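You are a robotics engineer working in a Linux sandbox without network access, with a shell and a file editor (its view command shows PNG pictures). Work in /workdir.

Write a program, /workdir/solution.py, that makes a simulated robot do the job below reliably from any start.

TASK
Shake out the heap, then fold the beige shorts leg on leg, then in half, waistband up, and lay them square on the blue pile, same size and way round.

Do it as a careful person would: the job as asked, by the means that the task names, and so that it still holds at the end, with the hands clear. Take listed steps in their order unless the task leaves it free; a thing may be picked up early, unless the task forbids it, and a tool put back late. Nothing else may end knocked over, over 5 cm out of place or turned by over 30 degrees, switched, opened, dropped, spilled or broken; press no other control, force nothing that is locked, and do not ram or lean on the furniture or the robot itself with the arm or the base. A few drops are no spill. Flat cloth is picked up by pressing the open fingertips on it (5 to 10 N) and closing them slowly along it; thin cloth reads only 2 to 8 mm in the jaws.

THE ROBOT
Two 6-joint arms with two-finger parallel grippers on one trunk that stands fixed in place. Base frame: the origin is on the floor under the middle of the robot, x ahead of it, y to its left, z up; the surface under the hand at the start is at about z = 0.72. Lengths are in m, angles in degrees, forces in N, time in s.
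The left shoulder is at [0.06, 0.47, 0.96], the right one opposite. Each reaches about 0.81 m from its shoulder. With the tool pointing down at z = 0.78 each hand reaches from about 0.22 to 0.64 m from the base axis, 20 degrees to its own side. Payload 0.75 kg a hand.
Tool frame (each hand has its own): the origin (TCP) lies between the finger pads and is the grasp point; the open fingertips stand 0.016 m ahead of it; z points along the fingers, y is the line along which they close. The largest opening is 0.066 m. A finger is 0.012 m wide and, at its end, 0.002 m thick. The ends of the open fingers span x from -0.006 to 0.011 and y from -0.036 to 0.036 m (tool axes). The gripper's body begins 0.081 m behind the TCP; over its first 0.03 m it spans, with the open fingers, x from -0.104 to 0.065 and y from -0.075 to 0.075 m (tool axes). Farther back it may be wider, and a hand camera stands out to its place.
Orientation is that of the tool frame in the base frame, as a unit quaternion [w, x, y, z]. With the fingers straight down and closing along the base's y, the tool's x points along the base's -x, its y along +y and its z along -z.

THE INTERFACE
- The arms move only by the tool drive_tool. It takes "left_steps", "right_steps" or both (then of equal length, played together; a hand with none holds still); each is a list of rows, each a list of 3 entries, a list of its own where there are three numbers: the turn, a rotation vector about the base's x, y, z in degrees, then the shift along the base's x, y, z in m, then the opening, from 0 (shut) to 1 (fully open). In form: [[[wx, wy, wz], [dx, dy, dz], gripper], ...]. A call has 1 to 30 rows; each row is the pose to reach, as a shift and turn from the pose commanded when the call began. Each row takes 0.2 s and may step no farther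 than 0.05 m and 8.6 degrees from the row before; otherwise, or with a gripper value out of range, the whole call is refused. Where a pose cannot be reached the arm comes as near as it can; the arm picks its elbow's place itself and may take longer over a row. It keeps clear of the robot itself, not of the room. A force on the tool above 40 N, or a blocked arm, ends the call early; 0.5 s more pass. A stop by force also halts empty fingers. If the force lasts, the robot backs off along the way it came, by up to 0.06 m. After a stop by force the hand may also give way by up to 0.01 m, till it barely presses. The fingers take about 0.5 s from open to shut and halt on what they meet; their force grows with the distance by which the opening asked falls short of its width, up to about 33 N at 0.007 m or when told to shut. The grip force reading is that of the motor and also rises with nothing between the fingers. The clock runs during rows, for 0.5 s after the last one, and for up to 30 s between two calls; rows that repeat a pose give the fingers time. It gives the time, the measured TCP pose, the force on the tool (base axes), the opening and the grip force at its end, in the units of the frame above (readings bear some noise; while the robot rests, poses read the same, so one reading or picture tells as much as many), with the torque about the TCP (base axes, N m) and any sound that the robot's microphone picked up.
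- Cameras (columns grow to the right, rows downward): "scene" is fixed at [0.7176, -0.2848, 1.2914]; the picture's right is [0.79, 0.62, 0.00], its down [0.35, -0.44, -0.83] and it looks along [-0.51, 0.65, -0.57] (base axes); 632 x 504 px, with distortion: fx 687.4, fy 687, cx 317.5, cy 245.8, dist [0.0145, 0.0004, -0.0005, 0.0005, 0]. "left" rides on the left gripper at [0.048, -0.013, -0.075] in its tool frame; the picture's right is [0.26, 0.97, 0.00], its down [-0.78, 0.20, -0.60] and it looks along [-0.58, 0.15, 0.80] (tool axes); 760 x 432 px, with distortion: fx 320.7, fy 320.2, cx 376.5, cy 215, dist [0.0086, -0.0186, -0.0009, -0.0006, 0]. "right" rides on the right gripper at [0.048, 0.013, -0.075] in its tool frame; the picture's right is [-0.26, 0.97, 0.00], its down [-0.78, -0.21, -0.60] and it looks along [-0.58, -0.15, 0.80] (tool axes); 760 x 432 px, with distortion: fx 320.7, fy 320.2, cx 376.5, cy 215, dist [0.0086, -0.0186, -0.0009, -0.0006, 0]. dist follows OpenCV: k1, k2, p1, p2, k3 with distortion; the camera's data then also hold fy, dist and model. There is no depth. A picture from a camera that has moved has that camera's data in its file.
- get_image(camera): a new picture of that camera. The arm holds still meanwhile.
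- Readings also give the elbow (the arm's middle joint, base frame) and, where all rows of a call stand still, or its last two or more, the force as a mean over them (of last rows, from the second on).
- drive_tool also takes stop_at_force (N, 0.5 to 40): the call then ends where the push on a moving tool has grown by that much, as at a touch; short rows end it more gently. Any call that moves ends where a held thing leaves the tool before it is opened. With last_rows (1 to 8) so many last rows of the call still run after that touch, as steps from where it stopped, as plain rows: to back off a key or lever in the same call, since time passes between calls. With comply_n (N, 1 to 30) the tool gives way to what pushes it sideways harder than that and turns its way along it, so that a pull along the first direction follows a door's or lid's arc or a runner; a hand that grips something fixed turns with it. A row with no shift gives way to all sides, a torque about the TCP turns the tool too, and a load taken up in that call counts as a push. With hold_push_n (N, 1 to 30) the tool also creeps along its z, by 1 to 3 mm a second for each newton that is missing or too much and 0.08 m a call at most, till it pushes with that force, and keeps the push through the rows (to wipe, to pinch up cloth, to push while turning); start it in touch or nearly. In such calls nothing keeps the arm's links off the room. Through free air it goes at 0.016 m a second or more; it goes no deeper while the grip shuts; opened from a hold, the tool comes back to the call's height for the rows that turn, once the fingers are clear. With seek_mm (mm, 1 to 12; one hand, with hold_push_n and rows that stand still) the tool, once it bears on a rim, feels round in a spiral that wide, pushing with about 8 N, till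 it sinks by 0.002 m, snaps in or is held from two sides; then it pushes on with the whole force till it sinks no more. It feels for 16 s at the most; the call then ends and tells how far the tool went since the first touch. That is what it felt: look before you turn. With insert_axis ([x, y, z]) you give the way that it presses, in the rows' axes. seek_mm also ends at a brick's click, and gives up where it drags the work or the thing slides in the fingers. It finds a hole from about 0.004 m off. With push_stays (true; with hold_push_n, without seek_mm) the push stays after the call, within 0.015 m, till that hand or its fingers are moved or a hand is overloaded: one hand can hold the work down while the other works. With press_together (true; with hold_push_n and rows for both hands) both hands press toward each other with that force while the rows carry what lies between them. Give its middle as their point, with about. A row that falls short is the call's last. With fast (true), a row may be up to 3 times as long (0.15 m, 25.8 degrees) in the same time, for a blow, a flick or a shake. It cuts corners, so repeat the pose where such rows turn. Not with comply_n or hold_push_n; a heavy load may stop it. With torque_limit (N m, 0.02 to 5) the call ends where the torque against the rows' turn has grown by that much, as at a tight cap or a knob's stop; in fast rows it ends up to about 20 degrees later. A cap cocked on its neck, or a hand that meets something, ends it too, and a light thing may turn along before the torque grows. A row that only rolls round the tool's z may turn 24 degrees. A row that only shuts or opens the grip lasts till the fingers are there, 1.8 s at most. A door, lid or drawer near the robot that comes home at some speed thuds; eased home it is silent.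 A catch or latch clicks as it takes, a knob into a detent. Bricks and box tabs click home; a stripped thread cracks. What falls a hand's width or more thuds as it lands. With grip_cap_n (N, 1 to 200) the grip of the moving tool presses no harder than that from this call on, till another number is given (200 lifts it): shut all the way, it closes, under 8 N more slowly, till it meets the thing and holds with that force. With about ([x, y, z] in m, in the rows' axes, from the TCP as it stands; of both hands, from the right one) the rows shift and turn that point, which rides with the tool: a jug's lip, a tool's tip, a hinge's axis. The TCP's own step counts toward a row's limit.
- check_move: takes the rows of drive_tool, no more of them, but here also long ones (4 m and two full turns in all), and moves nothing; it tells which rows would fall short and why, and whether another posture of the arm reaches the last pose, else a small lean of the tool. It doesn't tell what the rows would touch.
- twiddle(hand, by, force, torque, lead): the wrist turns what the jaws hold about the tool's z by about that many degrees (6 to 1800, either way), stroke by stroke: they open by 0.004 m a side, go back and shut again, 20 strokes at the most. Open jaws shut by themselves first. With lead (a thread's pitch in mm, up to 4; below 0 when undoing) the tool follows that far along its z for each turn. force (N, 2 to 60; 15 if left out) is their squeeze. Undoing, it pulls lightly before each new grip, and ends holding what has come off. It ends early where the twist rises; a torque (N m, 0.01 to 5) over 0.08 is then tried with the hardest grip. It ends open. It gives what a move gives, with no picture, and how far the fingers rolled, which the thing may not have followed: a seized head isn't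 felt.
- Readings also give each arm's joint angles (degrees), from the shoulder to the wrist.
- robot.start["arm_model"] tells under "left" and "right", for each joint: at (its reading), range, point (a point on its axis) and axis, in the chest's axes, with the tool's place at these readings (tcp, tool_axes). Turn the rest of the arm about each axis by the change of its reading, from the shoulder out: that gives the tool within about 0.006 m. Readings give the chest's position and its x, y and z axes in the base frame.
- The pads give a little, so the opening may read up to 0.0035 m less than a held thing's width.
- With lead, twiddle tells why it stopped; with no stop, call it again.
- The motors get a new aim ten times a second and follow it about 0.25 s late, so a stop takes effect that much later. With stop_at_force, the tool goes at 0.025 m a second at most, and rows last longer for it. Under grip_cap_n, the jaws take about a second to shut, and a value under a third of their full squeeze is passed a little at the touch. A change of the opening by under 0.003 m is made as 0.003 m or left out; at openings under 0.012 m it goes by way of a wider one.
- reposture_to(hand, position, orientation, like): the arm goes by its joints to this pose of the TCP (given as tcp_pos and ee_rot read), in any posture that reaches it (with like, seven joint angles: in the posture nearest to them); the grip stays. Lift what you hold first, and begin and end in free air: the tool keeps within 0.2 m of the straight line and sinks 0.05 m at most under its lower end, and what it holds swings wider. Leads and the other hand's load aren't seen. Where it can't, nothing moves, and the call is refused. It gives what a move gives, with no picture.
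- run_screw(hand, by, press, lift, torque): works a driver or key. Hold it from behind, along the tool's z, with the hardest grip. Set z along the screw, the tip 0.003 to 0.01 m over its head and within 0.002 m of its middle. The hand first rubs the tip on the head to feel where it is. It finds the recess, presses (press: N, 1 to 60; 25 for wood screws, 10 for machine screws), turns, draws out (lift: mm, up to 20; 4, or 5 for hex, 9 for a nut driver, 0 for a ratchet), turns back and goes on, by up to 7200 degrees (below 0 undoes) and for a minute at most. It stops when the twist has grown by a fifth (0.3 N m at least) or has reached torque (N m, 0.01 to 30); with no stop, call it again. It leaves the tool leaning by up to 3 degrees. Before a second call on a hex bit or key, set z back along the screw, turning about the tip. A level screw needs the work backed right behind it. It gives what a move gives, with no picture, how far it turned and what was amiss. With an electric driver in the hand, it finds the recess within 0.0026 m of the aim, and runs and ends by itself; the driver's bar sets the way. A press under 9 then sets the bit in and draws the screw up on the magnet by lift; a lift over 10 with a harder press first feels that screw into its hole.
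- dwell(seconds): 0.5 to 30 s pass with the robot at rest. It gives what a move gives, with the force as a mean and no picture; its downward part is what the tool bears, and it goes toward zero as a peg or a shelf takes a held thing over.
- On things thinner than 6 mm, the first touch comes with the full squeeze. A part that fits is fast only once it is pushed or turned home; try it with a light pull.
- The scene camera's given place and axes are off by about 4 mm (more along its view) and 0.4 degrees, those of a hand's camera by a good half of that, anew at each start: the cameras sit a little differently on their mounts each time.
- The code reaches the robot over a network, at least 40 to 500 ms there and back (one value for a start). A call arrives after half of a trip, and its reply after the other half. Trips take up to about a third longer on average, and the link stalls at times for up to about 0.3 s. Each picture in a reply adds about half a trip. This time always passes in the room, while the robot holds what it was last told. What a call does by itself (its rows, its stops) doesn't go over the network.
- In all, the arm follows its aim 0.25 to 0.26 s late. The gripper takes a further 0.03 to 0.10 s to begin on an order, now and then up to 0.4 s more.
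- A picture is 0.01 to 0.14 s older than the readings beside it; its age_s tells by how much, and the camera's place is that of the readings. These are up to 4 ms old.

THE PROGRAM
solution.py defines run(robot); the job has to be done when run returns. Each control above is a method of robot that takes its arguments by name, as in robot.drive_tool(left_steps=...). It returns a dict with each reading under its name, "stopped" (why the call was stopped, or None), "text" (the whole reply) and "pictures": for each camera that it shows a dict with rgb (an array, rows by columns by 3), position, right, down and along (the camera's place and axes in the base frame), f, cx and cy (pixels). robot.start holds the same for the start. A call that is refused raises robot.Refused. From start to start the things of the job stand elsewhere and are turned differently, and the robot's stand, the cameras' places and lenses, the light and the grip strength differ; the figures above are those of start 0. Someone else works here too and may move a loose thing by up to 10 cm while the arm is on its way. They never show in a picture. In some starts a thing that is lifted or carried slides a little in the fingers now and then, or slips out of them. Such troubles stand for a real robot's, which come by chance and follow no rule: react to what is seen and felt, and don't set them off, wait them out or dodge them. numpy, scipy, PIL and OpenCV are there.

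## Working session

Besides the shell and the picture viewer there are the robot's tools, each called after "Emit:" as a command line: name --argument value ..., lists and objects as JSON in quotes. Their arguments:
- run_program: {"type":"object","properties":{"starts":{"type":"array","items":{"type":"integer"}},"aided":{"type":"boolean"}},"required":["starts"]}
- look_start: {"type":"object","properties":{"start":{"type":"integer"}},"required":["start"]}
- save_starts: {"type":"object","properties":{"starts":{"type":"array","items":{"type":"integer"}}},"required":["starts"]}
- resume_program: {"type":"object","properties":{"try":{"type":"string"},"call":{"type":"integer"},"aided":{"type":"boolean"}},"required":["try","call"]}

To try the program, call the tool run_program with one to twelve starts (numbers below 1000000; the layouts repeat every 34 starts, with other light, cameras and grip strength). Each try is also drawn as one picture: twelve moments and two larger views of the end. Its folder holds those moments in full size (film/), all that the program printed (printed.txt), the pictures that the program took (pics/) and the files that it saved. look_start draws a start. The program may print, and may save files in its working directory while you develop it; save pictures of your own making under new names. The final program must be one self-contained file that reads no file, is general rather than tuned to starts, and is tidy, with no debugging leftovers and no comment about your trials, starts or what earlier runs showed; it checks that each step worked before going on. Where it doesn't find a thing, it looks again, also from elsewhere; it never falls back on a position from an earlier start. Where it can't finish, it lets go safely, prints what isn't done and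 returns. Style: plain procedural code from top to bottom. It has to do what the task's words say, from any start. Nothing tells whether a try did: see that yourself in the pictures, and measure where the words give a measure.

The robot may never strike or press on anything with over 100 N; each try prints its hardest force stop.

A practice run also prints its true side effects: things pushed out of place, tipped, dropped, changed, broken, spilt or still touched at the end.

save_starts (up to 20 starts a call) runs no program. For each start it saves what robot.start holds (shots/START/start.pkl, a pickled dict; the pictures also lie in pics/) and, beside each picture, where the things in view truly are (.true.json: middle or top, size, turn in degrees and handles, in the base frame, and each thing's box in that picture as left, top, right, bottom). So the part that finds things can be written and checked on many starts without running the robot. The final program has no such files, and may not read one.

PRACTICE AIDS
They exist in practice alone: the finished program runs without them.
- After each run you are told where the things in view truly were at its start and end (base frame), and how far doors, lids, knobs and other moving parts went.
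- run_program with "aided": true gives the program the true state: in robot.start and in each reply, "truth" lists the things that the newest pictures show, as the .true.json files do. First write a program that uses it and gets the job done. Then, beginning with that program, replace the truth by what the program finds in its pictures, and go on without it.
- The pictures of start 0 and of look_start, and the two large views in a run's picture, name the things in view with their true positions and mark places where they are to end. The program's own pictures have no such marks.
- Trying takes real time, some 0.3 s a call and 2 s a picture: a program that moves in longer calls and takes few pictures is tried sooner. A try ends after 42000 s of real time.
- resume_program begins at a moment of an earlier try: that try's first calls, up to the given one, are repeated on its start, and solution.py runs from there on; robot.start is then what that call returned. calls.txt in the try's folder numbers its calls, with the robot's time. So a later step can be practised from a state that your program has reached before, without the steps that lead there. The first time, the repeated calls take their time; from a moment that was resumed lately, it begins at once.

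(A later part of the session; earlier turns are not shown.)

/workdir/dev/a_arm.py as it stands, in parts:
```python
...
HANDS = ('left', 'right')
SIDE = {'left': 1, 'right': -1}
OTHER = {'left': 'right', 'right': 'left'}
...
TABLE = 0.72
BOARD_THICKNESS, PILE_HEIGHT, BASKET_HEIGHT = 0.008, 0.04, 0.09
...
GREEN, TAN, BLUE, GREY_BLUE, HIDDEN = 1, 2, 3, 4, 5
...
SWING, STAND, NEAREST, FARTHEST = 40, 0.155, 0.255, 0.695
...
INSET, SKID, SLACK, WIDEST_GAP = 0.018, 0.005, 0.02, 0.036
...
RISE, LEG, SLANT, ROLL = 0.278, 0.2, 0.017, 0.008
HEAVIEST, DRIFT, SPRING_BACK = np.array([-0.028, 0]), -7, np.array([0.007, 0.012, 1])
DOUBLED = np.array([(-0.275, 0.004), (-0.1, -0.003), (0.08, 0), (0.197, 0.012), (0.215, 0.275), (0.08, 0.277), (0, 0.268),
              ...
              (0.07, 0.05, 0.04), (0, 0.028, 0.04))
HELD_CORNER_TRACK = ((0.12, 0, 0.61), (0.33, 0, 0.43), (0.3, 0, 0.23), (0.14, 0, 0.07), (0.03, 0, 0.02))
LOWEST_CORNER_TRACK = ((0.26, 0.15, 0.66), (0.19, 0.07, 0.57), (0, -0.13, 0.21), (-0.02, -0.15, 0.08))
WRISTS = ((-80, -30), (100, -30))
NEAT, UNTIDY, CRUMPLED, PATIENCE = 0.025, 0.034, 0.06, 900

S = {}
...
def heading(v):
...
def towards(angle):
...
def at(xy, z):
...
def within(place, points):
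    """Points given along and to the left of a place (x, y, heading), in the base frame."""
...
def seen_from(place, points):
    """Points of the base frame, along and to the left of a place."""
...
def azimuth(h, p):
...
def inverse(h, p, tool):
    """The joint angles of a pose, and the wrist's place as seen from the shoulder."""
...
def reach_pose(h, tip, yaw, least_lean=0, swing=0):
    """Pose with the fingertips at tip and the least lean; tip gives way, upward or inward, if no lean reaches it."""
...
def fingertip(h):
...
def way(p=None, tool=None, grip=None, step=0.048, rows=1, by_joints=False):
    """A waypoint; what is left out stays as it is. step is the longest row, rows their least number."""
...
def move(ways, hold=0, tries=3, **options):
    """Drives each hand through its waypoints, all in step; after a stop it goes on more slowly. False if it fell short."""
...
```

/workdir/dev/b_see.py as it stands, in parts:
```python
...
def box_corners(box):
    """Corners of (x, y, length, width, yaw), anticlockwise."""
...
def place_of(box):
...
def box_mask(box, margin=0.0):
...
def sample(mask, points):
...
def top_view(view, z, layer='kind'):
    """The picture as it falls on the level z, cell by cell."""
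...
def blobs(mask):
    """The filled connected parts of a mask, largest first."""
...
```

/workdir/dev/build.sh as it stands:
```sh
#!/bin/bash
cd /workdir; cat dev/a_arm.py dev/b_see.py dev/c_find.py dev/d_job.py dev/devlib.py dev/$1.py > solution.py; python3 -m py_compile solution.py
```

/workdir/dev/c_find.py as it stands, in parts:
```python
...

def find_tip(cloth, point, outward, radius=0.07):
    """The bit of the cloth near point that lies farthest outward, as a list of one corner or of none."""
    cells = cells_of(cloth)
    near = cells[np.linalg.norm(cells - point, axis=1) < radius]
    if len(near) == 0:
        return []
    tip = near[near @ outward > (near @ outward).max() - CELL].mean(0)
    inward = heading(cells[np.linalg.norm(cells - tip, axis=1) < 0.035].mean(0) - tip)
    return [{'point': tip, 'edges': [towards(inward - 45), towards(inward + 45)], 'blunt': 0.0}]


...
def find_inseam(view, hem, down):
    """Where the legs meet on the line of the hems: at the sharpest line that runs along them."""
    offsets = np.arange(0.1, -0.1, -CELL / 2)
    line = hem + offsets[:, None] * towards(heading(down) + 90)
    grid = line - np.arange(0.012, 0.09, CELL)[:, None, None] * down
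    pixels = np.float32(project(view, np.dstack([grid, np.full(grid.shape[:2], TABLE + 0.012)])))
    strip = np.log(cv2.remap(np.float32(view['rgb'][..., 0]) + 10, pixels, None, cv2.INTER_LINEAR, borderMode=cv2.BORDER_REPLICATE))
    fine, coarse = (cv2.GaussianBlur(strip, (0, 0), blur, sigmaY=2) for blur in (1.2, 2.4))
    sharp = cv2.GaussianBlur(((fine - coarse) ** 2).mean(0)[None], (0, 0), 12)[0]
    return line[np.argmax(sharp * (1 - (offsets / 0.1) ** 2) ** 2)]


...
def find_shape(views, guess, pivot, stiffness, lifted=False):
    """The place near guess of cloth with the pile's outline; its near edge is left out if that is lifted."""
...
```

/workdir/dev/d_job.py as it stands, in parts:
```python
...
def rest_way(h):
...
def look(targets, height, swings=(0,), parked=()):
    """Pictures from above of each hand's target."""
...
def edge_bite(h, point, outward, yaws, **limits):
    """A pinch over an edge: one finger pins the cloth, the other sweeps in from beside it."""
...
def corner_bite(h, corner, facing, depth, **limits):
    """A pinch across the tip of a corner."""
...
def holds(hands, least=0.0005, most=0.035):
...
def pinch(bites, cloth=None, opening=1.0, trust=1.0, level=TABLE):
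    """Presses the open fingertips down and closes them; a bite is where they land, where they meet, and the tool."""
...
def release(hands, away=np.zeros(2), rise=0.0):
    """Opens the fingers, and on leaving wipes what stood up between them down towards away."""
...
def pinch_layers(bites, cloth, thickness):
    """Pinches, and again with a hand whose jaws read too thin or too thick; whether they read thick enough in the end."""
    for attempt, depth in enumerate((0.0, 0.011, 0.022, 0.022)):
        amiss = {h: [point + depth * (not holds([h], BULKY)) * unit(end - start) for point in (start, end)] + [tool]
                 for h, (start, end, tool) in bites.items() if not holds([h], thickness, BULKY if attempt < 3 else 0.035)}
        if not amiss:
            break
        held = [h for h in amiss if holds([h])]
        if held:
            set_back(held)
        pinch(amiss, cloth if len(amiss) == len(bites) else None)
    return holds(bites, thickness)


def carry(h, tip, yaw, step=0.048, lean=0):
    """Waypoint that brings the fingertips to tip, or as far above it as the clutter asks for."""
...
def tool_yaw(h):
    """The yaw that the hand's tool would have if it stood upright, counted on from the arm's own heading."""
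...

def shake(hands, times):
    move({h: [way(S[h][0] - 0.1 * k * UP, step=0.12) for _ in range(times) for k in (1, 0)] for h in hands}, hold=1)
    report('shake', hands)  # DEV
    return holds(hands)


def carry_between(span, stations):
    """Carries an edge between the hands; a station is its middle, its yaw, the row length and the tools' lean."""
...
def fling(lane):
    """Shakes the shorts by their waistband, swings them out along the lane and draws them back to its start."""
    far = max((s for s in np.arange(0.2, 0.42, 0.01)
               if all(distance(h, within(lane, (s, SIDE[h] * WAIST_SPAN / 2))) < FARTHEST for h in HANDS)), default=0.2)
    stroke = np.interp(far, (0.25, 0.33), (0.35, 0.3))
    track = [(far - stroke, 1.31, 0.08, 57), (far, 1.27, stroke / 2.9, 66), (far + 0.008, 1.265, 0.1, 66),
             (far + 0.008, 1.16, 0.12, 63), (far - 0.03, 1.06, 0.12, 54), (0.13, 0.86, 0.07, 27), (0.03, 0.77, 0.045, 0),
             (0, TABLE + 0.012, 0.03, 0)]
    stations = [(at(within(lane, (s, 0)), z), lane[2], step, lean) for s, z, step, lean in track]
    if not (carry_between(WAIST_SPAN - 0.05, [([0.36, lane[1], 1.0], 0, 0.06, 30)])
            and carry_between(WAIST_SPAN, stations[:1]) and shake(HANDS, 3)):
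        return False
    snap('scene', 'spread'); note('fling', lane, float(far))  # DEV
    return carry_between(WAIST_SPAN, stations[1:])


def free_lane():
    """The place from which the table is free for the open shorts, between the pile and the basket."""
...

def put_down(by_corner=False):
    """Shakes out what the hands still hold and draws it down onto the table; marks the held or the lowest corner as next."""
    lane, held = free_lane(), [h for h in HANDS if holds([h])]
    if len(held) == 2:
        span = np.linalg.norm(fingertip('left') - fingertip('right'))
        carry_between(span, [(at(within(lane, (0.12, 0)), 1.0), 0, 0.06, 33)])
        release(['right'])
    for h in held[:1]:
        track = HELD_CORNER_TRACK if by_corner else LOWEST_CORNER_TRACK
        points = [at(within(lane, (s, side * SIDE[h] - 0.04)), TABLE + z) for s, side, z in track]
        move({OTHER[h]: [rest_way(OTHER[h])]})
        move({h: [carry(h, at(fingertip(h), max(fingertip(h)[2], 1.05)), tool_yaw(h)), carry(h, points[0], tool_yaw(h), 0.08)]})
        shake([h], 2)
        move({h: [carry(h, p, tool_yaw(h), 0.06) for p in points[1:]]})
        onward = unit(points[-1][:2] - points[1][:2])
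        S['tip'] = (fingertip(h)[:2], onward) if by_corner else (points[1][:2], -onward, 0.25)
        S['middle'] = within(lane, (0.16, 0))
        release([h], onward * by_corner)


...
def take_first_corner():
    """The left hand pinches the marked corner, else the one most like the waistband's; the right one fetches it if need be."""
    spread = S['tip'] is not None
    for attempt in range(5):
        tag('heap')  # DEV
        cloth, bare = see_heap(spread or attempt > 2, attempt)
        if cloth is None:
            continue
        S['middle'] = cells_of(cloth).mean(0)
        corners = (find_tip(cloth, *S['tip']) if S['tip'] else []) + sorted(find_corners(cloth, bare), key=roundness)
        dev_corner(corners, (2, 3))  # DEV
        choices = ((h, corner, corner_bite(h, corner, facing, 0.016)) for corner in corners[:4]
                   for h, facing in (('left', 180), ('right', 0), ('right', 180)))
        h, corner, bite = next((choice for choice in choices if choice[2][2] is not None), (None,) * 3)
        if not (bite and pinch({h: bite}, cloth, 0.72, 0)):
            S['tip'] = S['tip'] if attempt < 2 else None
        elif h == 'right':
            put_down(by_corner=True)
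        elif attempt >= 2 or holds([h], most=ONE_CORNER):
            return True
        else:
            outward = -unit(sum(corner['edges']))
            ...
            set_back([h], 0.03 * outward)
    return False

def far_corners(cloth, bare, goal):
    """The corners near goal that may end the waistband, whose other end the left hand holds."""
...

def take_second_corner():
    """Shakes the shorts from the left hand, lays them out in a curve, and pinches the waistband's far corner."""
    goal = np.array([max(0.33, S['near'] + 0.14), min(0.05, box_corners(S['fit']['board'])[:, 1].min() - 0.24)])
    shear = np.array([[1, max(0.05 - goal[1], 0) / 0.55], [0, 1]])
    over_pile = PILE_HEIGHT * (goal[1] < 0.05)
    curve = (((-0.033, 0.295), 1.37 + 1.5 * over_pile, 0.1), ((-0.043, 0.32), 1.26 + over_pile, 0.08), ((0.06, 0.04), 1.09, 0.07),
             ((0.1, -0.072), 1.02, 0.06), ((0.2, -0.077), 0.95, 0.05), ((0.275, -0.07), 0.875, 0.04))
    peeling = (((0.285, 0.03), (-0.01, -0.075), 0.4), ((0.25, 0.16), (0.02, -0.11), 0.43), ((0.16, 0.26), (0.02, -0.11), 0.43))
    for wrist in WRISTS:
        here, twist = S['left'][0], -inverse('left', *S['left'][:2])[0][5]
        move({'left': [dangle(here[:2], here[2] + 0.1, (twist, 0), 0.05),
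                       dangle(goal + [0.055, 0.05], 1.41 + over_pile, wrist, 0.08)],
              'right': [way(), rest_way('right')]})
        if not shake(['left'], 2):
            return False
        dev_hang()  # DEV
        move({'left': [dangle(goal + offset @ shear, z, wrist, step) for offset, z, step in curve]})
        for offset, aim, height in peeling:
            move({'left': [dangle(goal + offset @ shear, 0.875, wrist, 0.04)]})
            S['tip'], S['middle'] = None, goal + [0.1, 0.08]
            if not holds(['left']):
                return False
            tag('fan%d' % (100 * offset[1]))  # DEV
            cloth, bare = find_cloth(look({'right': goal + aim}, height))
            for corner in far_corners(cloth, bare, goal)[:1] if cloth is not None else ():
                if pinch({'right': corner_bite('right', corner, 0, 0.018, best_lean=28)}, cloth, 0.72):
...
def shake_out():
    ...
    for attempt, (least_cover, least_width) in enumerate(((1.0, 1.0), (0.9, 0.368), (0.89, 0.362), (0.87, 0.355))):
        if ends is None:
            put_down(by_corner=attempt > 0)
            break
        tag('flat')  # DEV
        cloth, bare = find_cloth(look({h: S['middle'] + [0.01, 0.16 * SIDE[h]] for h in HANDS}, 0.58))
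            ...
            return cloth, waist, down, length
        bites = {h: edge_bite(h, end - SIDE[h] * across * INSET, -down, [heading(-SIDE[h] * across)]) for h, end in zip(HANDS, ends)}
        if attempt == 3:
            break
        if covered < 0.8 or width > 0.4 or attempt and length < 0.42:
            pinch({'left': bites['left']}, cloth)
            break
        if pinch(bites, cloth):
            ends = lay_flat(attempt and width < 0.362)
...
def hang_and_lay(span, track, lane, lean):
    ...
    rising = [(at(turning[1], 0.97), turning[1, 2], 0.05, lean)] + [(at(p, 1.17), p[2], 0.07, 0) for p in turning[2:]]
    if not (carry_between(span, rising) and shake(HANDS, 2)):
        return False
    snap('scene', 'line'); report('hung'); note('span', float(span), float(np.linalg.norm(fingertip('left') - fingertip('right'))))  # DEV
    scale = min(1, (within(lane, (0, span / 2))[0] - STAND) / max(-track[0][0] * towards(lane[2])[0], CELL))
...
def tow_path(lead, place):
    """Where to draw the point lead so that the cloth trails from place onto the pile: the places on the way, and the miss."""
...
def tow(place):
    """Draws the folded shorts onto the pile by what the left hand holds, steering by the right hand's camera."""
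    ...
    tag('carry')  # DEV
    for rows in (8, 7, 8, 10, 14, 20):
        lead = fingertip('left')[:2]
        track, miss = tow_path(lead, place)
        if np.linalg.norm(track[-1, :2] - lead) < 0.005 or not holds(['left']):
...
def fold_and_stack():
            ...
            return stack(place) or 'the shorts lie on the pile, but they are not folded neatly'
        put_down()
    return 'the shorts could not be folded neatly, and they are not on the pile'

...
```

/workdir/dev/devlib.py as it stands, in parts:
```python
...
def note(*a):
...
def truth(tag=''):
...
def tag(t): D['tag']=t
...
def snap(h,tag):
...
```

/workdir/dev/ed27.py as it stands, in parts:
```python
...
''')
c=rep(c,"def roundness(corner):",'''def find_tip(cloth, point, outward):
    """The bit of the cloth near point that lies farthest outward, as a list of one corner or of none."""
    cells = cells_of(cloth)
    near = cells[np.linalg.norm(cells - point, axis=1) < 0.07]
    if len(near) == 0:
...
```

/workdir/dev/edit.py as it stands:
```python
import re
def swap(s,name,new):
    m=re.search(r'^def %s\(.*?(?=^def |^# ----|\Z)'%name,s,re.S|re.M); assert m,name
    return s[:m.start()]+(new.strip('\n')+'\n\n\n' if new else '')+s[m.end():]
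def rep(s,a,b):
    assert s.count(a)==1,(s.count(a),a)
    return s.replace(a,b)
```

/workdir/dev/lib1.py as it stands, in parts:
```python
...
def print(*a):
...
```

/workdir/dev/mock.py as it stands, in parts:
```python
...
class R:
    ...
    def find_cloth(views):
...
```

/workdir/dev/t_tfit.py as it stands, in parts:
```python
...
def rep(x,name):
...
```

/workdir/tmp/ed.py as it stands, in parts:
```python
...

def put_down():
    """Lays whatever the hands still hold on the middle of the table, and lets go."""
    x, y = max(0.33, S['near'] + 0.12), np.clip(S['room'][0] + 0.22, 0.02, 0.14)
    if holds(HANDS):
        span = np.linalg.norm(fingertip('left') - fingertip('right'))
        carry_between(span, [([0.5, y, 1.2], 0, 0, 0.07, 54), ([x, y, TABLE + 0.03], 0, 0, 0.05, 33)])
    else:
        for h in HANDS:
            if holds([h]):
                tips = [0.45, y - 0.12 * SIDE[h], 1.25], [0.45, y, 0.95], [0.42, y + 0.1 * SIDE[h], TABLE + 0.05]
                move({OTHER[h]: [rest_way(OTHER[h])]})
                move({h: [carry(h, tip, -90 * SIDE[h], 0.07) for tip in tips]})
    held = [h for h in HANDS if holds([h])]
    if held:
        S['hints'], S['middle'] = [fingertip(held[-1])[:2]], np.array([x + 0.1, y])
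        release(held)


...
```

```bash
cd /workdir/dev; cat > ed30.py <<'EOF'
from edit import *
a,c,d=(open(f+'_029.py').read() for f in('a_arm','c_find','d_job'))
a=rep(a,"np.array([-0.028, 0]), -7, np.array([0.007, 0.012, 1])","np.array([-0.028, 0]), -9, np.array([0.007, 0.012, 2])")
a=rep(a,"HELD_CORNER_TRACK = (","CORNER_TRACK = (")
a=rep(a,"LOWEST_CORNER_TRACK = ((0.26, 0.15, 0.66), (0.19, 0.07, 0.57), (0, -0.13, 0.21), (-0.02, -0.15, 0.08))\nWRISTS = ((-80, -30), (100, -30))\n",
"""FAN_TRACK = (((-0.033, 0.295), 1.37, 1.5, 0.1), ((-0.043, 0.32), 1.26, 1, 0.08), ((0.06, 0.04), 1.09, 0, 0.07),
             ((0.1, -0.072), 1.02, 0, 0.06), ((0.2, -0.077), 0.95, 0, 0.05), ((0.275, -0.07), 0.875, 0, 0.04))
PEELING = (((0.285, 0.03), (-0.01, -0.075), 0.4), ((0.25, 0.16), (0.02, -0.11), 0.43), ((0.16, 0.26), (0.02, -0.11), 0.43))
""")
a=rep(a,"CORNER_TRACK = ((0.12, 0, 0.61), (0.33, 0, 0.43), (0.3, 0, 0.23), (0.14, 0, 0.07), (0.03, 0, 0.02))","CORNER_TRACK = ((0.12, 0.61), (0.33, 0.43), (0.3, 0.23), (0.14, 0.07), (0.03, 0.02))")
c=rep(c,"    return line[np.argmax(sharp * (1 - (offsets / 0.1) ** 2) ** 2)]","    return line[min(np.argmax(sharp * (1 - (offsets / 0.1) ** 2) ** 2), np.argmax(offsets < -0.045))]")
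c=rep(c,'''def find_tip(cloth, point, outward, radius=0.07):''','''def find_tip(cloth, point, outward):''')
c=rep(c,"axis=1) < radius]","axis=1) < 0.07]")
d=rep(d,"enumerate((0.0, 0.011, 0.022, 0.022))","enumerate((0.0, 0.004, 0.011, 0.018))")
d=rep(d,"for k in (1, 0)] for h in hands}, hold=1)","for k in (1, 0)] for h in hands}, hold=hold)")
d=rep(d,"def shake(hands, times):","def shake(hands, times, hold=1):")
d=rep(d,"shake(HANDS, 3)","shake(HANDS, 3, 2)"); d=rep(d,"shake(HANDS, 2)","shake(HANDS, 2, 2)")
d=rep(d,"snap('scene', 'spread'); ",""); d=rep(d,"snap('scene', 'line'); ","")
d=swap(d,'dangle','''
def dangle(xy, z, step, twist=-80, swing=-30):
    """Waypoint for the left hand while the shorts hang from it."""
    return way(*reach_pose('left', at(xy, z), azimuth('left', xy) + twist, 42, swing), step=step, by_joints=True)
''')
d=swap(d,'put_down','''
def put_down():
    """Shakes out what the hands still hold and draws it down onto the table; marks the held point as the next to take."""
    lane, held = free_lane(), [h for h in HANDS if holds([h])]
    if len(held) == 2:
        span = np.linalg.norm(fingertip('left') - fingertip('right'))
        carry_between(span, [(at(within(lane, (0.12, 0)), 1.0), 0, 0.06, 33)])
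        release(['right'])
    for h in held[:1]:
        points = [at(within(lane, (s, -0.04)), TABLE + z) for s, z in CORNER_TRACK]
        move({OTHER[h]: [rest_way(OTHER[h])]})
        move({h: [carry(h, at(fingertip(h), max(fingertip(h)[2], 1.05)), tool_yaw(h)), carry(h, points[0], tool_yaw(h), 0.08)]})
        shake([h], 2)
        move({h: [carry(h, p, tool_yaw(h), 0.06) for p in points[1:]]})
        S['tip'], S['middle'] = (fingertip(h)[:2], -towards(lane[2])), within(lane, (0.16, 0))
        release([h], -towards(lane[2]))
''')
d=rep(d,"            put_down(by_corner=True)\n","            put_down()\n")
d=swap(d,'take_second_corner','''
def take_second_corner():
    """Shakes the shorts from the left hand, lays them out in a curve, and pinches the waistband's far corner."""
    goal = np.array([max(0.33, S['near'] + 0.14), min(0.05, box_corners(S['fit']['board'])[:, 1].min() - 0.24)])
    shear = np.array([[1, max(0.05 - goal[1], 0) / 0.55], [0, 1]])
    over_pile = PILE_HEIGHT * (goal[1] < 0.05)
    here, twist = S['left'][0], -inverse('left', *S['left'][:2])[0][5]
    S['tip'], S['middle'] = None, goal + [0.1, 0.08]
    move({'left': [dangle(here[:2], here[2] + 0.1, 0.05, twist, 0), dangle(goal + [0.055, 0.05], 1.41 + over_pile, 0.08)],
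          'right': [way(), rest_way('right')]})
    if not shake(['left'], 2):
        return False
    move({'left': [dangle(goal + offset @ shear, z + share * over_pile, step) for offset, z, share, step in FAN_TRACK]})
    for offset, aim, height in PEELING:
        move({'left': [dangle(goal + offset @ shear, 0.875, 0.04)]})
        if not holds(['left']):
            break
        tag('fan%d' % (100 * offset[1]))  # DEV
        cloth, bare = find_cloth(look({'right': goal + aim}, height))
        for corner in far_corners(cloth, bare, goal)[:1] if cloth is not None else ():
            if pinch({'right': corner_bite('right', corner, 0, 0.018, best_lean=28)}, cloth, 0.72):
                S['facing'] = {'left': 90, 'right': 90}
                return holds(HANDS)
    return False
''')
d=rep(d,"""        if ends is None:
            put_down(by_corner=attempt > 0)
            break
""","""        if ends is None:
            break
""")
d=rep(d,"""        bites = {h: edge_bite(h, end - SIDE[h] * across * INSET, -down, [heading(-SIDE[h] * across)]) for h, end in zip(HANDS, ends)}
        if attempt == 3:
            break
        if covered < 0.8 or width > 0.4 or attempt and length < 0.42:
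            pinch({'left': bites['left']}, cloth)
            break
""","""        if attempt == 3 or covered < 0.8 or width > 0.4 or attempt and length < 0.42:
            break
        bites = {h: edge_bite(h, end - SIDE[h] * across * INSET, -down, [heading(-SIDE[h] * across)]) for h, end in zip(HANDS, ends)}
""")
d=rep(d,"    for rows in (8, 7, 8, 10, 14, 20):\n        lead = fingertip('left')[:2]\n        track, miss = tow_path(lead, place)",
"    for rows, jerk in ((5, -5), (5, 0), (6, 0), (7, 0), (9, 0), (13, 0), (20, 0)):\n        lead = fingertip('left')[:2]\n        track, miss = tow_path(lead, np.r_[within(np.r_[lead, place[2] + jerk * far], -seen_from(place, lead)), place[2] + jerk * far])")
for f,s in(('a_arm',a),('c_find',c),('d_job',d)): open(f+'.py','w').write(s)
EOF
grep -h -A0 '] towed' ../runs/029_start2/log.txt ../runs/029_start17/log.txt | cut -c1-200 | head -20; cat t_tfit.py | head -40; cat t_wdata.py
```

```text
[1529|227.1] towed 0.0 aim [0.488, 0.285, -49.917] hand [0.485, 0.28, 0.8] seen [0.454, 0.169, -60.917] grip [-0.082, 0.08]
[1551|228.7] towed 0.001 aim [0.504, 0.369, -53.984] hand [0.503, 0.366, 0.791] seen [0.472, 0.25, -60.984] grip [-0.086, 0.083]
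[1571|230.2] towed 0.001 aim [0.488, 0.439, -47.606] hand [0.492, 0.439, 0.793] seen [0.468, 0.322, -58.606] grip [-0.087, 0.081]
[1588|231.4] towed 0.016 aim [0.446, 0.486, -40.047] hand [0.445, 0.486, 0.796] seen [0.451, 0.367, -43.047] grip [-0.086, 0.083]
[1608|232.7] towed 0.026 aim [0.403, 0.512, -29.001] hand [0.404, 0.513, 0.798] seen [0.436, 0.393, -32.001] grip [-0.091, 0.085]
[1622|233.7] towed 0.031 aim [0.376, 0.524, -23.639] hand [0.379, 0.524, 0.8] seen [0.425, 0.406, -28.639] grip [-0.097, 0.082]
--
[1217|208.4] towed 0.0 aim [0.435, 0.305, -35.984] hand [0.434, 0.298, 0.794] seen [0.441, 0.162, -41.984] grip [-0.096, 0.096]
[1241|210.2] towed 0.001 aim [0.431, 0.39, -38.443] hand [0.432, 0.39, 0.795] seen [0.443, 0.252, -39.443] grip [-0.097, 0.099]
[1261|211.9] towed 0.001 aim [0.393, 0.449, -27.395] hand [0.396, 0.449, 0.796] seen [0.428, 0.312, -29.395] grip [-0.095, 0.103]
[1282|213.7] towed 0.001 aim [0.358, 0.488, -19.279] hand [0.358, 0.488, 0.799] seen [0.4, 0.359, -24.279] grip [-0.092, 0.101]
[1301|215.2] towed 0.012 aim [0.329, 0.514, -16.698] hand [0.33, 0.513, 0.799] seen [0.39, 0.382, -18.698] grip [-0.098, 0.105]
[1318|216.4] towed 0.015 aim [0.306, 0.526, -12.898] hand [0.306, 0.527, 0.8] seen [0.384, 0.397, -11.898] grip [-0.103, 0.111]
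from t_base import *
import re
src=open('d_job.py').read(); exec(src[src.index('def tow_path'):src.index('def tow(')])
O=pickle.load(open('/workdir/tmp/wdata2.pkl','rb')); steps=[]
for n,o in enumerate(O):
    S['pile']=o['pile']; SPRING_BACK=np.array([0.011,0.009,1.5]) if o['s']>100 else np.array([.007,.012,1])
    place=o['F']; lead=within(place,o['G'])
    for i,(rows,(aim,hand,seen)) in enumerate(zip((8,7,8,10,14,20),o['T'])):
        track,_=tow_path(lead,place); path=track[:rows+1,:2]; path=path+np.linspace(0,1,len(path))[:,None]*(np.array(hand[:2])-path[-1])
        steps.append((n,i,path,o['true'][i],o['true'][i+1],place,np.array(seen))); place=np.array(seen); lead=np.array(hand[:2])
def pred(x,st,seen=False):
    n,i,path,a,b,pa,pb=st
    if seen: a=pa
    grip=seen_from(a,path[0]); arm=grip-x[:2]; L=np.linalg.norm(arm); trail=L+x[2]/L; t=a[2]+x[5]*(i==0)
    for p,q in zip(path,path[1:]):
        s=towards(heading(q-p)-t-heading(arm))[1]; t+=np.linalg.norm(q-p)*(np.degrees(s*(1+x[4]*(s<0))/trail)+x[3])
    return t-b[2]
x0=np.array([-.028,0,.007,-7,0,0])
def rep(x,name):
    E=np.array([pred(x,s) for s in steps]); I=np.array([s[1] for s in steps]); print(name,x.round(4).tolist(),'rms',E.std().round(2),[(E[I==i].mean().round(1),E[I==i].std().round(1)) for i in range(6)])
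rep(x0,'now')
for free in ([5],[4],[4,5],[0,2,5],[0,2,4,5],[0,1,2,3,4,5]):
    def f(z): x=x0.copy(); x[free]=z; return x
    r=least_squares(lambda z:[pred(f(z),s) for s in steps],x0[free],x_scale=np.array([.01,.01,.003,5,.1,3])[free],loss='soft_l1',f_scale=3); rep(f(r.x),str(free))
print([ (O[s[0]]['s'],round(pred(x0,s))) for s in steps if s[1]==0])
from t_base import *
import re
def kab(A,B):
    a,b=A-A.mean(0),B-B.mean(0); t=np.degrees(np.arctan2((a[:,0]*b[:,1]-a[:,1]*b[:,0]).sum(),(a*b).sum())); return np.r_[B.mean(0)-within(np.r_[0,0,t],A.mean(0)),t]
def pts(e):
    t=e['truth']['beige shorts']; return np.array(t['own_corners']+[t['neck']]*2)[:,:2]
out=[]
for d in sorted(sum((glob.glob('/workdir/runs/%s_start*'%r) for r in sys.argv[1].split(',')),[])):
    s=int(d.split('start')[1]); L=runlog(int(d.split('/')[-1][:3]),s); st=pickle.load(open(d+'/state.pkl','rb')); S.update(st); txt=open(d+'/log.txt').read()
    js=[i for i,e in enumerate(L) if e['tag']=='end' and L[i-1]['tag']=='carry']
    for j in js:
        fi=[i for i in range(j) if L[i]['tag']=='folded'][-1]; f=L[fi]; C=L[fi+1:j]
        if any(e['tag']!='carry' for e in C): continue
        T=[[eval(y) for y in x[1:]] for x in re.findall(r'\|([\d.]+)\] towed \S+ aim (\[.*?\]) hand (\[.*?\]) seen (\[.*?\])',txt) if f['t']<float(x[0])<L[j]['t']]
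        F,G=[(eval(x[1]),eval(x[2])) for x in re.findall(r'\|([\d.]+)\] folded (\[.*?\]) grip (\[.*?\])',txt) if abs(float(x[0])-f['t'])<1][0]
        W=[settle(V(e)) for e in L[j:j+2]]; end=find_shape(W,place_of(S['pile']),S['pile'][:2],.3); A=seen_from(end,pts(L[j+1]))
        out.append(dict(s=s,pile=S['pile'].copy(),end=end,F=np.array(F),G=np.array(G),true=[kab(A,pts(e)) for e in [f]+C],T=T))
        o=out[-1]; print(s,'pile',o['pile'][[0,1,4]].round(2),'grip',(o['G']*1000).round(),'F',o['F'].round(2),'end',((end-place_of(S['pile']))*[1000,1000,1]).round())
        print('    aim/true/seen',' | '.join('%3.0f %3.0f %3.0f'%(t[0][2],p[2],t[2][2]) for t,p in zip([[F,0,F]]+T,o['true'])))
pickle.dump(out,open('/workdir/tmp/wdata2.pkl','wb'))
```

```bash
cd /workdir; for d in runs/02[7-9]_start*; do s=${d##*start}; grep -h '] folded\|] stacked' $d/log.txt | sed -E 's/^\[[0-9]+\|[0-9.]+\] //; s/(stacked \[[^]]*\] [0-9.]+).*/\1/' | tr '\n' ' ' | sed "s/^/$s: /; s/$/\n/" | cut -c1-230; done
```

```text
181: folded [0.462, 0.164, -18.0] grip [-0.082, 0.092] 0.024 stacked [-0.007, -0.003, -1.607] 0.011 
188: folded [0.455, 0.149, -43.0] grip [-0.092, 0.111] 0.017 stacked [-0.026, -0.001, -2.398] 0.032 
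189: folded [0.451, 0.193, -40.0] grip [-0.1, 0.108] 0.028 stacked [-0.008, 0.005, -4.168] 0.021 
193: folded [0.472, 0.156, -47.0] grip [-0.105, 0.117] 0.021 stacked [0.003, -0.006, 0.013] 0.007 
195: folded [0.476, 0.177, -34.0] grip [-0.111, 0.102] 0.02 stacked [-0.001, -0.003, 0.211] 0.004 
198: folded [0.469, 0.155, -37.0] grip [-0.1, 0.117] 0.02 stacked [-0.003, -0.001, 2.33] 0.009 
200: folded [0.446, 0.108, -15.0] grip [-0.086, 0.099] 0.014 stacked [-0.019, 0.006, -4.145] 0.031 
202: folded [0.448, 0.146, -34.0] grip [-0.096, 0.105] 0.038 
204: folded [0.475, 0.182, -44.0] grip [-0.109, 0.111] 0.018 stacked [0.003, -0.004, 1.498] 0.009 
205: folded [0.467, 0.141, -32.0] grip [-0.109, 0.107] 0.028 stacked [-0.002, -0.003, 0.177] 0.003 
206: folded [0.436, 0.013, -24.0] grip [-0.107, 0.104] 0.02 stacked [-0.002, -0.005, 1.24] 0.008 folded [0.448, 0.049, -27.0] grip [-0.111, 0.097] 0.024 stacked [-0.007, -0.004, -0.434] 0.007 
207: folded [0.511, 0.082, -13.0] grip [-0.099, 0.106] 0.017 stacked [0.007, -0.002, 2.976] 0.014 
211: folded [0.472, 0.217, -42.0] grip [-0.112, 0.097] 0.023 stacked [-0.002, -0.008, -0.749] 0.009 
217: folded [0.471, 0.175, -47.0] grip [-0.1, 0.108] 0.016 stacked [0.003, 0.0, 0.018] 0.003 
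221: folded [0.466, 0.053, -1.0] grip [-0.087, 0.093] 0.013 stacked [-0.013, 0.003, -5.159] 0.028 folded [0.466, 0.033, -10.0] grip [-0.101, 0.095] 0.016 stacked [-0.008, -0.005, 0.319] 0.007 
224: folded [0.478, 0.21, -40.0] grip [-0.1, 0.103] 0.023 stacked [-0.006, -0.008, -0.742] 0.009 
226: folded [0.486, 0.086, -11.0] grip [-0.082, 0.088] 0.018 stacked [-0.004, -0.007, -2.036] 0.011 
233: folded [0.468, 0.254, -41.0] grip [-0.082, 0.102] 0.021 stacked [-0.009, -0.008, -4.37] 0.023 
12: folded [0.471, 0.064, -10.0] grip [-0.098, 0.106] 0.019 folded [0.469, 0.052, -14.0] grip [-0.104, 0.102] 0.03 stacked [-0.004, -0.004, -1.807] 0.009 
17: folded [0.466, 0.035, -8.0] grip [-0.098, 0.098] 0.017 stacked [-0.007, -0.004, 0.017] 0.006 
2: folded [0.457, 0.057, -12.0] grip [-0.088, 0.08] 0.016 stacked [-0.024, 0.013, -8.491] 0.051 
5: folded [0.427, 0.025, -25.0] grip [-0.096, 0.082] 0.048 folded [0.45, 0.029, -14.0] grip [-0.101, 0.089] 0.035 folded [0.444, 0.04, -20.0] grip [-0.098, 0.069] 0.03 stacked [-0.014, 0.006, -4.187] 0.027 
6: folded [0.475, 0.251, -48.0] grip [-0.096, 0.079] 0.028 stacked [0.003, -0.005, 0.879] 0.008 
8: folded [0.473, 0.151, -27.0] grip [-0.098, 0.105] 0.034 folded [0.48, 0.143, -23.0] grip [-0.101, 0.111] 0.022 stacked [-0.002, 0.001, -1.681] 0.006 
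```

```bash
cd /workdir/dev; python3 - <<'EOF'
s=open('ed30.py').read()
i=s.index('d=rep(d,"    for rows in (8, 7'); j=s.index("for f,s in((")
s=s[:i]+'''d=rep(d,"    for rows in (8, 7, 8, 10, 14, 20):\\n        lead = fingertip('left')[:2]\\n        track, miss = tow_path(lead, place)",
"    for step, rows in enumerate((5, 5, 6, 7, 9, 13, 20)):\\n        lead = fingertip('left')[:2]\\n        track, miss = tow_path(lead, place, JERK * (step == 0))")
d=rep(d,"def tow_path(lead, place):","def tow_path(lead, place, jerk=0):")
d=rep(d,"points, turns = [lead], [place[2]]","points, turns = [lead], [place[2] + jerk * min(x[0] / 0.2, 1)]")
a=rep(a,"HEAVIEST, DRIFT, SPRING_BACK = np.array([-0.028, 0]), -9,","HEAVIEST, DRIFT, JERK, SPRING_BACK = np.array([-0.028, 0]), -9, -4,")
a=rep(a,"RISE, LEG, SLANT, ROLL = 0.278, 0.2, 0.017, 0.008","RISE, LEG, SLANT, ROLL, LEVER = 0.278, 0.2, 0.017, 0.008, 0.19")
d=swap(d,'stack',\'\'\'
def towing_bite(place):
    """The left hand's pinch over the fold, next to the left edge of the folded shorts."""
    corner = within(place, S['pile'][2:4] * [-0.5, 0.5] - [0, 0.04])
    return edge_bite('left', corner, -towards(place[2]), [place[2] + 90, place[2] - 90])


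def stack(place):
    """Brings the folded shorts square onto the pile; gives None when they lie there, else what is amiss."""
    if seen_from(place, fingertip('left')[:2]) @ [-1, 1] < LEVER and towing_bite(place)[2] is not None:
        note('REGRIP')  # DEV
        release(['left'], towards(place[2] + 165), 0.004)
    for attempt in range(4):
        if holds(['left']):
            place = tow(place)
        tag('end')  # DEV
        views = look({'left': place[:2]}, 0.56, (SWING, 0), ['right'])
        place = find_shape(views, place, place[:2], 0.3)
        miss = np.abs(seen_from(place_of(S['pile']), within(place, S['shape'])) - S['shape']).max()
        note('stacked', place - place_of(S['pile']), float(miss), TR.get('folded blue shorts', {}).get('centre')); truth('end')  # DEV
        if miss < NEAT:
            blue = np.all([top_view(view, TABLE + PILE_HEIGHT / 2) == BLUE for view in views], axis=0)
            return 'the blue pile has shifted' if blobs(blue & box_mask(S['pile'], 0.12) & ~box_mask(S['pile'], 0.02)) else None
        bite = towing_bite(place)
        if attempt == 3 or tow_path(bite[1], place)[1] > 0.4 * miss:
            break
        pinch({'left': bite}, level=TABLE + (PILE_HEIGHT + 0.01) * sample(box_mask(S['pile'], 0.015), bite[1]))
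    return 'the folded shorts lie %.1f cm off the pile' % (100 * miss)
\'\'\')
'''+s[j:]
open('ed30.py','w').write(s)
EOF
python3 ed30.py; cat > e26.py <<'EOF'
DEV_END=620
def variant(v):
    return {'LEVER':0.3} if v%2==0 else {}
class DevStop(Exception): pass
_record=record
def record(*a):
    _record(*a)
    if S['reply']['time_s']>DEV_END+60*(D['tag'] in('basket','carry','end','final')) and not globals().get('MOCK'): raise DevStop
_so=shake_out
def shake_out():
    D['restarts']=D.get('restarts',-1)+1; note('PASS',D['restarts'])
    return _so()
_fs=fold_and_stack
def fold_and_stack():
    r=_fs(); note('RESULT',r); return r
_run=run
def run(robot):
    try: _run(robot)
    except DevStop: print('dev stop')
EOF
cd /workdir; dev/build.sh e26; timeout 550 python3 dev/mock.py 181 185 153 90 2>&1 | cut -c1-170
```

```text
[1|136.6] place [0.57, 0.1, 103.0]
[2|169.0] place [0.43, 0.31, -25.0]
[2|199.1] RESULT the blue pile has shifted
[1|135.8] place [0.57, 0.11, 103.0]
[2|168.2] place [0.505, 0.385, -40.0]
[3|216.9] RESULT None
[1|134.2] place [0.57, 0.06, 106.0]
[2|166.8] place [0.385, 0.19, -10.0]
[2|196.3] RESULT None
[0|116.3] no tool {'left': array([ 0.59, -0.01])}
[1|138.5] place [0.58, 0.07, 103.0]
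[2|171.1] place [0.43, 0.235, -15.0]
[3|201.6] RESULT None
Not done: the blue pile has shifted.
181 time 219 basket
185 time 238 basket
153 time 215 basket
90 t 119.3 gap1 gap (0.098, 'motor', 'motor') row 2 / 12 end 0.155 [array([ 0.49, -0.04,  1.02]), array([ 0.17, -0.02,  0.9 ])]
90 time 222 basket
```

Emit:
run_program --starts '[243,240,247,242,248,252,253,254,259,262,264,271]' --aided true

```text
start 243: the program ran to its end; ended at 337 s after 167 calls; force stops 1, the hardest at 40 N; side effects: none; picture: runs/030_start243/film.png
truly, at the start (base frame, m): beige shorts middle [0.449, -0.019, 0.753], its own corners (two of the hem, then the upper outer ends) [[0.403, -0.009, 0.721], [0.412, -0.139, 0.721], [0.517, -0.137, 0.726], [0.542, 0.011, 0.722]], the middle of its top edge [0.469, -0.095, 0.721], 18% lying open
truly, at the end (base frame, m): beige shorts middle [0.441, 0.385, 0.773], its own corners (two of the hem, then the upper outer ends) [[0.415, 0.203, 0.757], [0.453, 0.208, 0.77], [0.588, 0.303, 0.772], [0.575, 0.324, 0.793]], the middle of its top edge [0.624, 0.472, 0.764], 32% lying open; folded blue shorts middle [0.441, 0.372, 0.752], turned -110.0 degrees; folded blue shorts middle [0.449, 0.375, 0.736], turned -112.0 degrees; pile board middle [0.447, 0.375, 0.724], turned -111.0 degrees; work basket middle [0.615, -0.393, 0.765], turned -3.0 degrees

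start 240: the program ran to its end; ended at 274 s after 142 calls; force stops 1, the hardest at 40 N; side effects: none; picture: runs/030_start240/film.png
truly, at the start (base frame, m): beige shorts middle [0.461, -0.061, 0.753], its own corners (two of the hem, then the upper outer ends) [[0.507, -0.071, 0.721], [0.498, 0.059, 0.721], [0.393, 0.057, 0.726], [0.368, -0.091, 0.722]], the middle of its top edge [0.441, 0.015, 0.721], 18% lying open; work basket middle [0.628, -0.385, 0.765], turned -24.0 degrees; folded blue shorts middle [0.447, 0.386, 0.752], turned -108.0 degrees; pile board middle [0.453, 0.39, 0.724], turned -109.0 degrees; folded blue shorts middle [0.455, 0.39, 0.736], turned -111.0 degrees
truly, at the end (base frame, m): beige shorts middle [0.435, 0.419, 0.771], its own corners (two of the hem, then the upper outer ends) [[0.411, 0.243, 0.771], [0.452, 0.249, 0.765], [0.575, 0.328, 0.773], [0.554, 0.329, 0.791]], the middle of its top edge [0.625, 0.493, 0.777], 32% lying open; folded blue shorts middle [0.447, 0.387, 0.752], turned -108.0 degrees; folded blue shorts middle [0.454, 0.391, 0.736], turned -111.0 degrees; pile board middle [0.453, 0.39, 0.724], turned -109.0 degrees; work basket middle [0.619, -0.382, 0.765], turned -25.0 degrees

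start 247: the program ran to its end; ended at 280 s after 149 calls; force stops 0; side effects: none; picture: runs/030_start247/film.png
truly, at the start (base frame, m): beige shorts middle [0.449, -0.019, 0.753], its own corners (two of the hem, then the upper outer ends) [[0.403, -0.009, 0.721], [0.412, -0.138, 0.721], [0.517, -0.137, 0.726], [0.542, 0.011, 0.722]], the middle of its top edge [0.469, -0.095, 0.721], 18% lying open; folded blue shorts middle [0.46, 0.416, 0.752], turned -79.0 degrees; folded blue shorts middle [0.464, 0.423, 0.736], turned -82.0 degrees; pile board middle [0.463, 0.422, 0.724], turned -80.0 degrees
truly, at the end (base frame, m): beige shorts middle [0.455, 0.439, 0.771], its own corners (two of the hem, then the upper outer ends) [[0.521, 0.273, 0.762], [0.559, 0.294, 0.767], [0.621, 0.435, 0.774], [0.597, 0.437, 0.792]], the middle of its top edge [0.577, 0.593, 0.761], 32% lying open; folded blue shorts middle [0.459, 0.417, 0.752], turned -79.0 degrees; folded blue shorts middle [0.464, 0.424, 0.736], turned -82.0 degrees; pile board middle [0.462, 0.422, 0.724], turned -80.0 degrees; work basket middle [0.587, -0.371, 0.765], turned 16.0 degrees

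start 242: the program ran to its end; ended at 267 s after 144 calls; force stops 0; side effects: none; picture: runs/030_start242/film.png
truly, at the start (base frame, m): beige shorts middle [0.449, 0.031, 0.753], its own corners (two of the hem, then the upper outer ends) [[0.403, 0.041, 0.721], [0.412, -0.088, 0.721], [0.517, -0.087, 0.726], [0.542, 0.061, 0.722]], the middle of its top edge [0.469, -0.045, 0.721], 18% lying open; folded blue shorts middle [0.394, 0.459, 0.752], turned -86.0 degrees; pile board middle [0.398, 0.464, 0.724], turned -87.0 degrees; folded blue shorts middle [0.399, 0.465, 0.736], turned -89.0 degrees
truly, at the end (base frame, m): beige shorts middle [0.377, 0.479, 0.771], its own corners (two of the hem, then the upper outer ends) [[0.437, 0.313, 0.766], [0.467, 0.331, 0.772], [0.528, 0.446, 0.779], [0.525, 0.446, 0.793]], the middle of its top edge [0.52, 0.61, 0.772], 31% lying open; folded blue shorts middle [0.394, 0.459, 0.752], turned -86.0 degrees; folded blue shorts middle [0.399, 0.466, 0.736], turned -89.0 degrees; pile board middle [0.398, 0.465, 0.724], turned -87.0 degrees; work basket middle [0.626, -0.364, 0.765], turned 5.0 degrees

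start 248: the program ran to its end; ended at 325 s after 151 calls; force stops 0; side effects: none; picture: runs/030_start248/film.png
truly, at the start (base frame, m): beige shorts middle [0.461, 0.039, 0.753], its own corners (two of the hem, then the upper outer ends) [[0.507, 0.029, 0.721], [0.498, 0.159, 0.721], [0.393, 0.157, 0.726], [0.368, 0.009, 0.722]], the middle of its top edge [0.441, 0.115, 0.721], 18% lying open; folded blue shorts middle [0.421, 0.46, 0.752], turned -89.0 degrees; pile board middle [0.425, 0.465, 0.724], turned -90.0 degrees; folded blue shorts middle [0.427, 0.466, 0.736], turned -92.0 degrees; work basket middle [0.59, -0.285, 0.765], turned -9.0 degrees
truly, at the end (base frame, m): beige shorts middle [0.415, 0.481, 0.771], its own corners (two of the hem, then the upper outer ends) [[0.448, 0.301, 0.763], [0.492, 0.321, 0.768], [0.575, 0.44, 0.761], [0.545, 0.443, 0.787]], the middle of its top edge [0.56, 0.614, 0.776], 33% lying open; folded blue shorts middle [0.421, 0.461, 0.752], turned -89.0 degrees; pile board middle [0.425, 0.466, 0.724], turned -90.0 degrees; work basket middle [0.591, -0.285, 0.765], turned -10.0 degrees

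start 252: the program ran to its end; ended at 250 s after 135 calls; force stops 1, the hardest at 40 N; side effects: none; picture: runs/030_start252/film.png
truly, at the start (base frame, m): beige shorts middle [0.461, 0.089, 0.753], its own corners (two of the hem, then the upper outer ends) [[0.507, 0.079, 0.721], [0.498, 0.209, 0.721], [0.393, 0.207, 0.726], [0.368, 0.059, 0.722]], the middle of its top edge [0.441, 0.165, 0.721], 18% lying open; folded blue shorts middle [0.412, 0.513, 0.752], turned -83.0 degrees; pile board middle [0.415, 0.518, 0.724], turned -84.0 degrees; folded blue shorts middle [0.416, 0.519, 0.736], turned -86.0 degrees
truly, at the end (base frame, m): beige shorts middle [0.402, 0.53, 0.77], its own corners (two of the hem, then the upper outer ends) [[0.462, 0.356, 0.772], [0.5, 0.384, 0.771], [0.556, 0.516, 0.783], [0.538, 0.513, 0.796]], the middle of its top edge [0.531, 0.672, 0.768], 31% lying open; folded blue shorts middle [0.411, 0.513, 0.752], turned -83.0 degrees; folded blue shorts middle [0.416, 0.52, 0.736], turned -86.0 degrees; pile board middle [0.415, 0.519, 0.724], turned -84.0 degrees

start 253: the program ran to its end; ended at 258 s after 145 calls; force stops 0; side effects: none; picture: runs/030_start253/film.png
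truly, at the start (base frame, m): beige shorts middle [0.461, 0.089, 0.753], its own corners (two of the hem, then the upper outer ends) [[0.507, 0.079, 0.721], [0.498, 0.209, 0.721], [0.393, 0.207, 0.726], [0.368, 0.059, 0.722]], the middle of its top edge [0.441, 0.165, 0.721], 18% lying open; work basket middle [0.56, -0.239, 0.765], turned 9.0 degrees
truly, at the end (base frame, m): beige shorts middle [0.455, 0.586, 0.771], its own corners (two of the hem, then the upper outer ends) [[0.559, 0.423, 0.768], [0.578, 0.455, 0.762], [0.606, 0.61, 0.753], [0.596, 0.588, 0.783]], the middle of its top edge [0.535, 0.766, 0.781], 32% lying open; folded blue shorts middle [0.459, 0.563, 0.752], turned -69.0 degrees; folded blue shorts middle [0.462, 0.57, 0.736], turned -71.0 degrees; pile board middle [0.462, 0.568, 0.724], turned -70.0 degrees; work basket middle [0.563, -0.238, 0.765], turned 8.0 degrees

start 254: the program ran to its end; ended at 315 s after 150 calls; force stops 0; side effects: none; picture: runs/030_start254/film.png
truly, at the start (base frame, m): beige shorts middle [0.511, 0.089, 0.753], its own corners (two of the hem, then the upper outer ends) [[0.557, 0.079, 0.721], [0.548, 0.209, 0.721], [0.443, 0.207, 0.726], [0.418, 0.059, 0.722]], the middle of its top edge [0.491, 0.165, 0.721], 18% lying open; work basket middle [0.616, -0.272, 0.765], turned -1.0 degrees
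truly, at the end (base frame, m): beige shorts middle [0.494, 0.586, 0.77], its own corners (two of the hem, then the upper outer ends) [[0.579, 0.447, 0.761], [0.607, 0.436, 0.763], [0.657, 0.583, 0.751], [0.621, 0.593, 0.797]], the middle of its top edge [0.591, 0.753, 0.762], 31% lying open; folded blue shorts middle [0.487, 0.568, 0.752], turned -76.0 degrees; folded blue shorts middle [0.492, 0.575, 0.736], turned -79.0 degrees; pile board middle [0.491, 0.574, 0.724], turned -78.0 degrees

start 259: the program ran to its end; ended at 624 s after 305 calls; force stops 0; side effects: none; picture: runs/030_start259/film.png
truly, at the start (base frame, m): beige shorts middle [0.399, 0.181, 0.753], its own corners (two of the hem, then the upper outer ends) [[0.353, 0.191, 0.721], [0.362, 0.061, 0.721], [0.467, 0.063, 0.726], [0.492, 0.211, 0.722]], the middle of its top edge [0.419, 0.105, 0.721], 18% lying open; folded blue shorts middle [0.408, 0.643, 0.752], turned -92.0 degrees; work basket middle [0.529, -0.188, 0.765], turned 8.0 degrees; folded blue shorts middle [0.414, 0.649, 0.736], turned -95.0 degrees; pile board middle [0.412, 0.649, 0.724], turned -94.0 degrees
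truly, at the end (base frame, m): beige shorts middle [0.361, 0.171, 0.739], its own corners (two of the hem, then the upper outer ends) [[0.498, 0.316, 0.722], [0.316, -0.133, 0.726], [0.341, 0.216, 0.723], [0.374, 0.223, 0.721]], the middle of its top edge [0.32, 0.135, 0.721], 31% lying open
dev stop

start 262: the program ran to its end; ended at 264 s after 134 calls; force stops 0; side effects: none; picture: runs/030_start262/film.png
truly, at the start (base frame, m): beige shorts middle [0.499, 0.081, 0.753], its own corners (two of the hem, then the upper outer ends) [[0.453, 0.091, 0.721], [0.462, -0.039, 0.721], [0.567, -0.037, 0.726], [0.592, 0.111, 0.722]], the middle of its top edge [0.519, 0.005, 0.721], 18% lying open; folded blue shorts middle [0.476, 0.476, 0.752], turned -88.0 degrees; folded blue shorts middle [0.482, 0.483, 0.736], turned -90.0 degrees; pile board middle [0.48, 0.482, 0.724], turned -89.0 degrees
truly, at the end (base frame, m): beige shorts middle [0.475, 0.498, 0.771], its own corners (two of the hem, then the upper outer ends) [[0.542, 0.336, 0.762], [0.554, 0.333, 0.778], [0.634, 0.467, 0.757], [0.603, 0.465, 0.792]], the middle of its top edge [0.591, 0.631, 0.792], 31% lying open; folded blue shorts middle [0.476, 0.477, 0.752], turned -88.0 degrees; folded blue shorts middle [0.481, 0.483, 0.736], turned -90.0 degrees; pile board middle [0.48, 0.482, 0.724], turned -89.0 degrees

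start 264: the program ran to its end; ended at 623 s after 325 calls; force stops 0; side effects: none; picture: runs/030_start264/film.png
truly, at the start (base frame, m): beige shorts middle [0.449, 0.031, 0.753], its own corners (two of the hem, then the upper outer ends) [[0.403, 0.041, 0.721], [0.412, -0.089, 0.721], [0.517, -0.087, 0.726], [0.542, 0.061, 0.722]], the middle of its top edge [0.469, -0.045, 0.721], 18% lying open; work basket middle [0.585, -0.339, 0.765], turned -5.0 degrees
truly, at the end (base frame, m): beige shorts middle [0.375, 0.006, 0.74], its own corners (two of the hem, then the upper outer ends) [[0.569, 0.184, 0.722], [0.319, -0.202, 0.745], [0.431, 0.004, 0.76], [0.291, -0.102, 0.759]], the middle of its top edge [0.359, 0.077, 0.771], 36% lying open; folded blue shorts middle [0.447, 0.475, 0.752], turned -111.0 degrees; pile board middle [0.453, 0.479, 0.724], turned -113.0 degrees; folded blue shorts middle [0.455, 0.479, 0.736], turned -114.0 degrees
dev stop

start 271: the program ran to its end; ended at 247 s after 135 calls; force stops 0; side effects: none; picture: runs/030_start271/film.png
truly, at the start (base frame, m): beige shorts middle [0.449, 0.181, 0.753], its own corners (two of the hem, then the upper outer ends) [[0.403, 0.191, 0.721], [0.412, 0.061, 0.721], [0.517, 0.063, 0.726], [0.542, 0.211, 0.722]], the middle of its top edge [0.469, 0.105, 0.721], 18% lying open; folded blue shorts middle [0.43, 0.571, 0.752], turned -82.0 degrees; folded blue shorts middle [0.434, 0.578, 0.736], turned -85.0 degrees; pile board middle [0.433, 0.577, 0.724], turned -83.0 degrees; work basket middle [0.642, -0.186, 0.765], turned -13.0 degrees
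truly, at the end (base frame, m): beige shorts middle [0.418, 0.586, 0.771], its own corners (two of the hem, then the upper outer ends) [[0.469, 0.401, 0.755], [0.497, 0.421, 0.76], [0.575, 0.573, 0.774], [0.575, 0.574, 0.787]], the middle of its top edge [0.546, 0.746, 0.769], 32% lying open; folded blue shorts middle [0.429, 0.571, 0.752], turned -82.0 degrees; folded blue shorts middle [0.434, 0.578, 0.736], turned -85.0 degrees; pile board middle [0.433, 0.577, 0.724], turned -83.0 degrees
```

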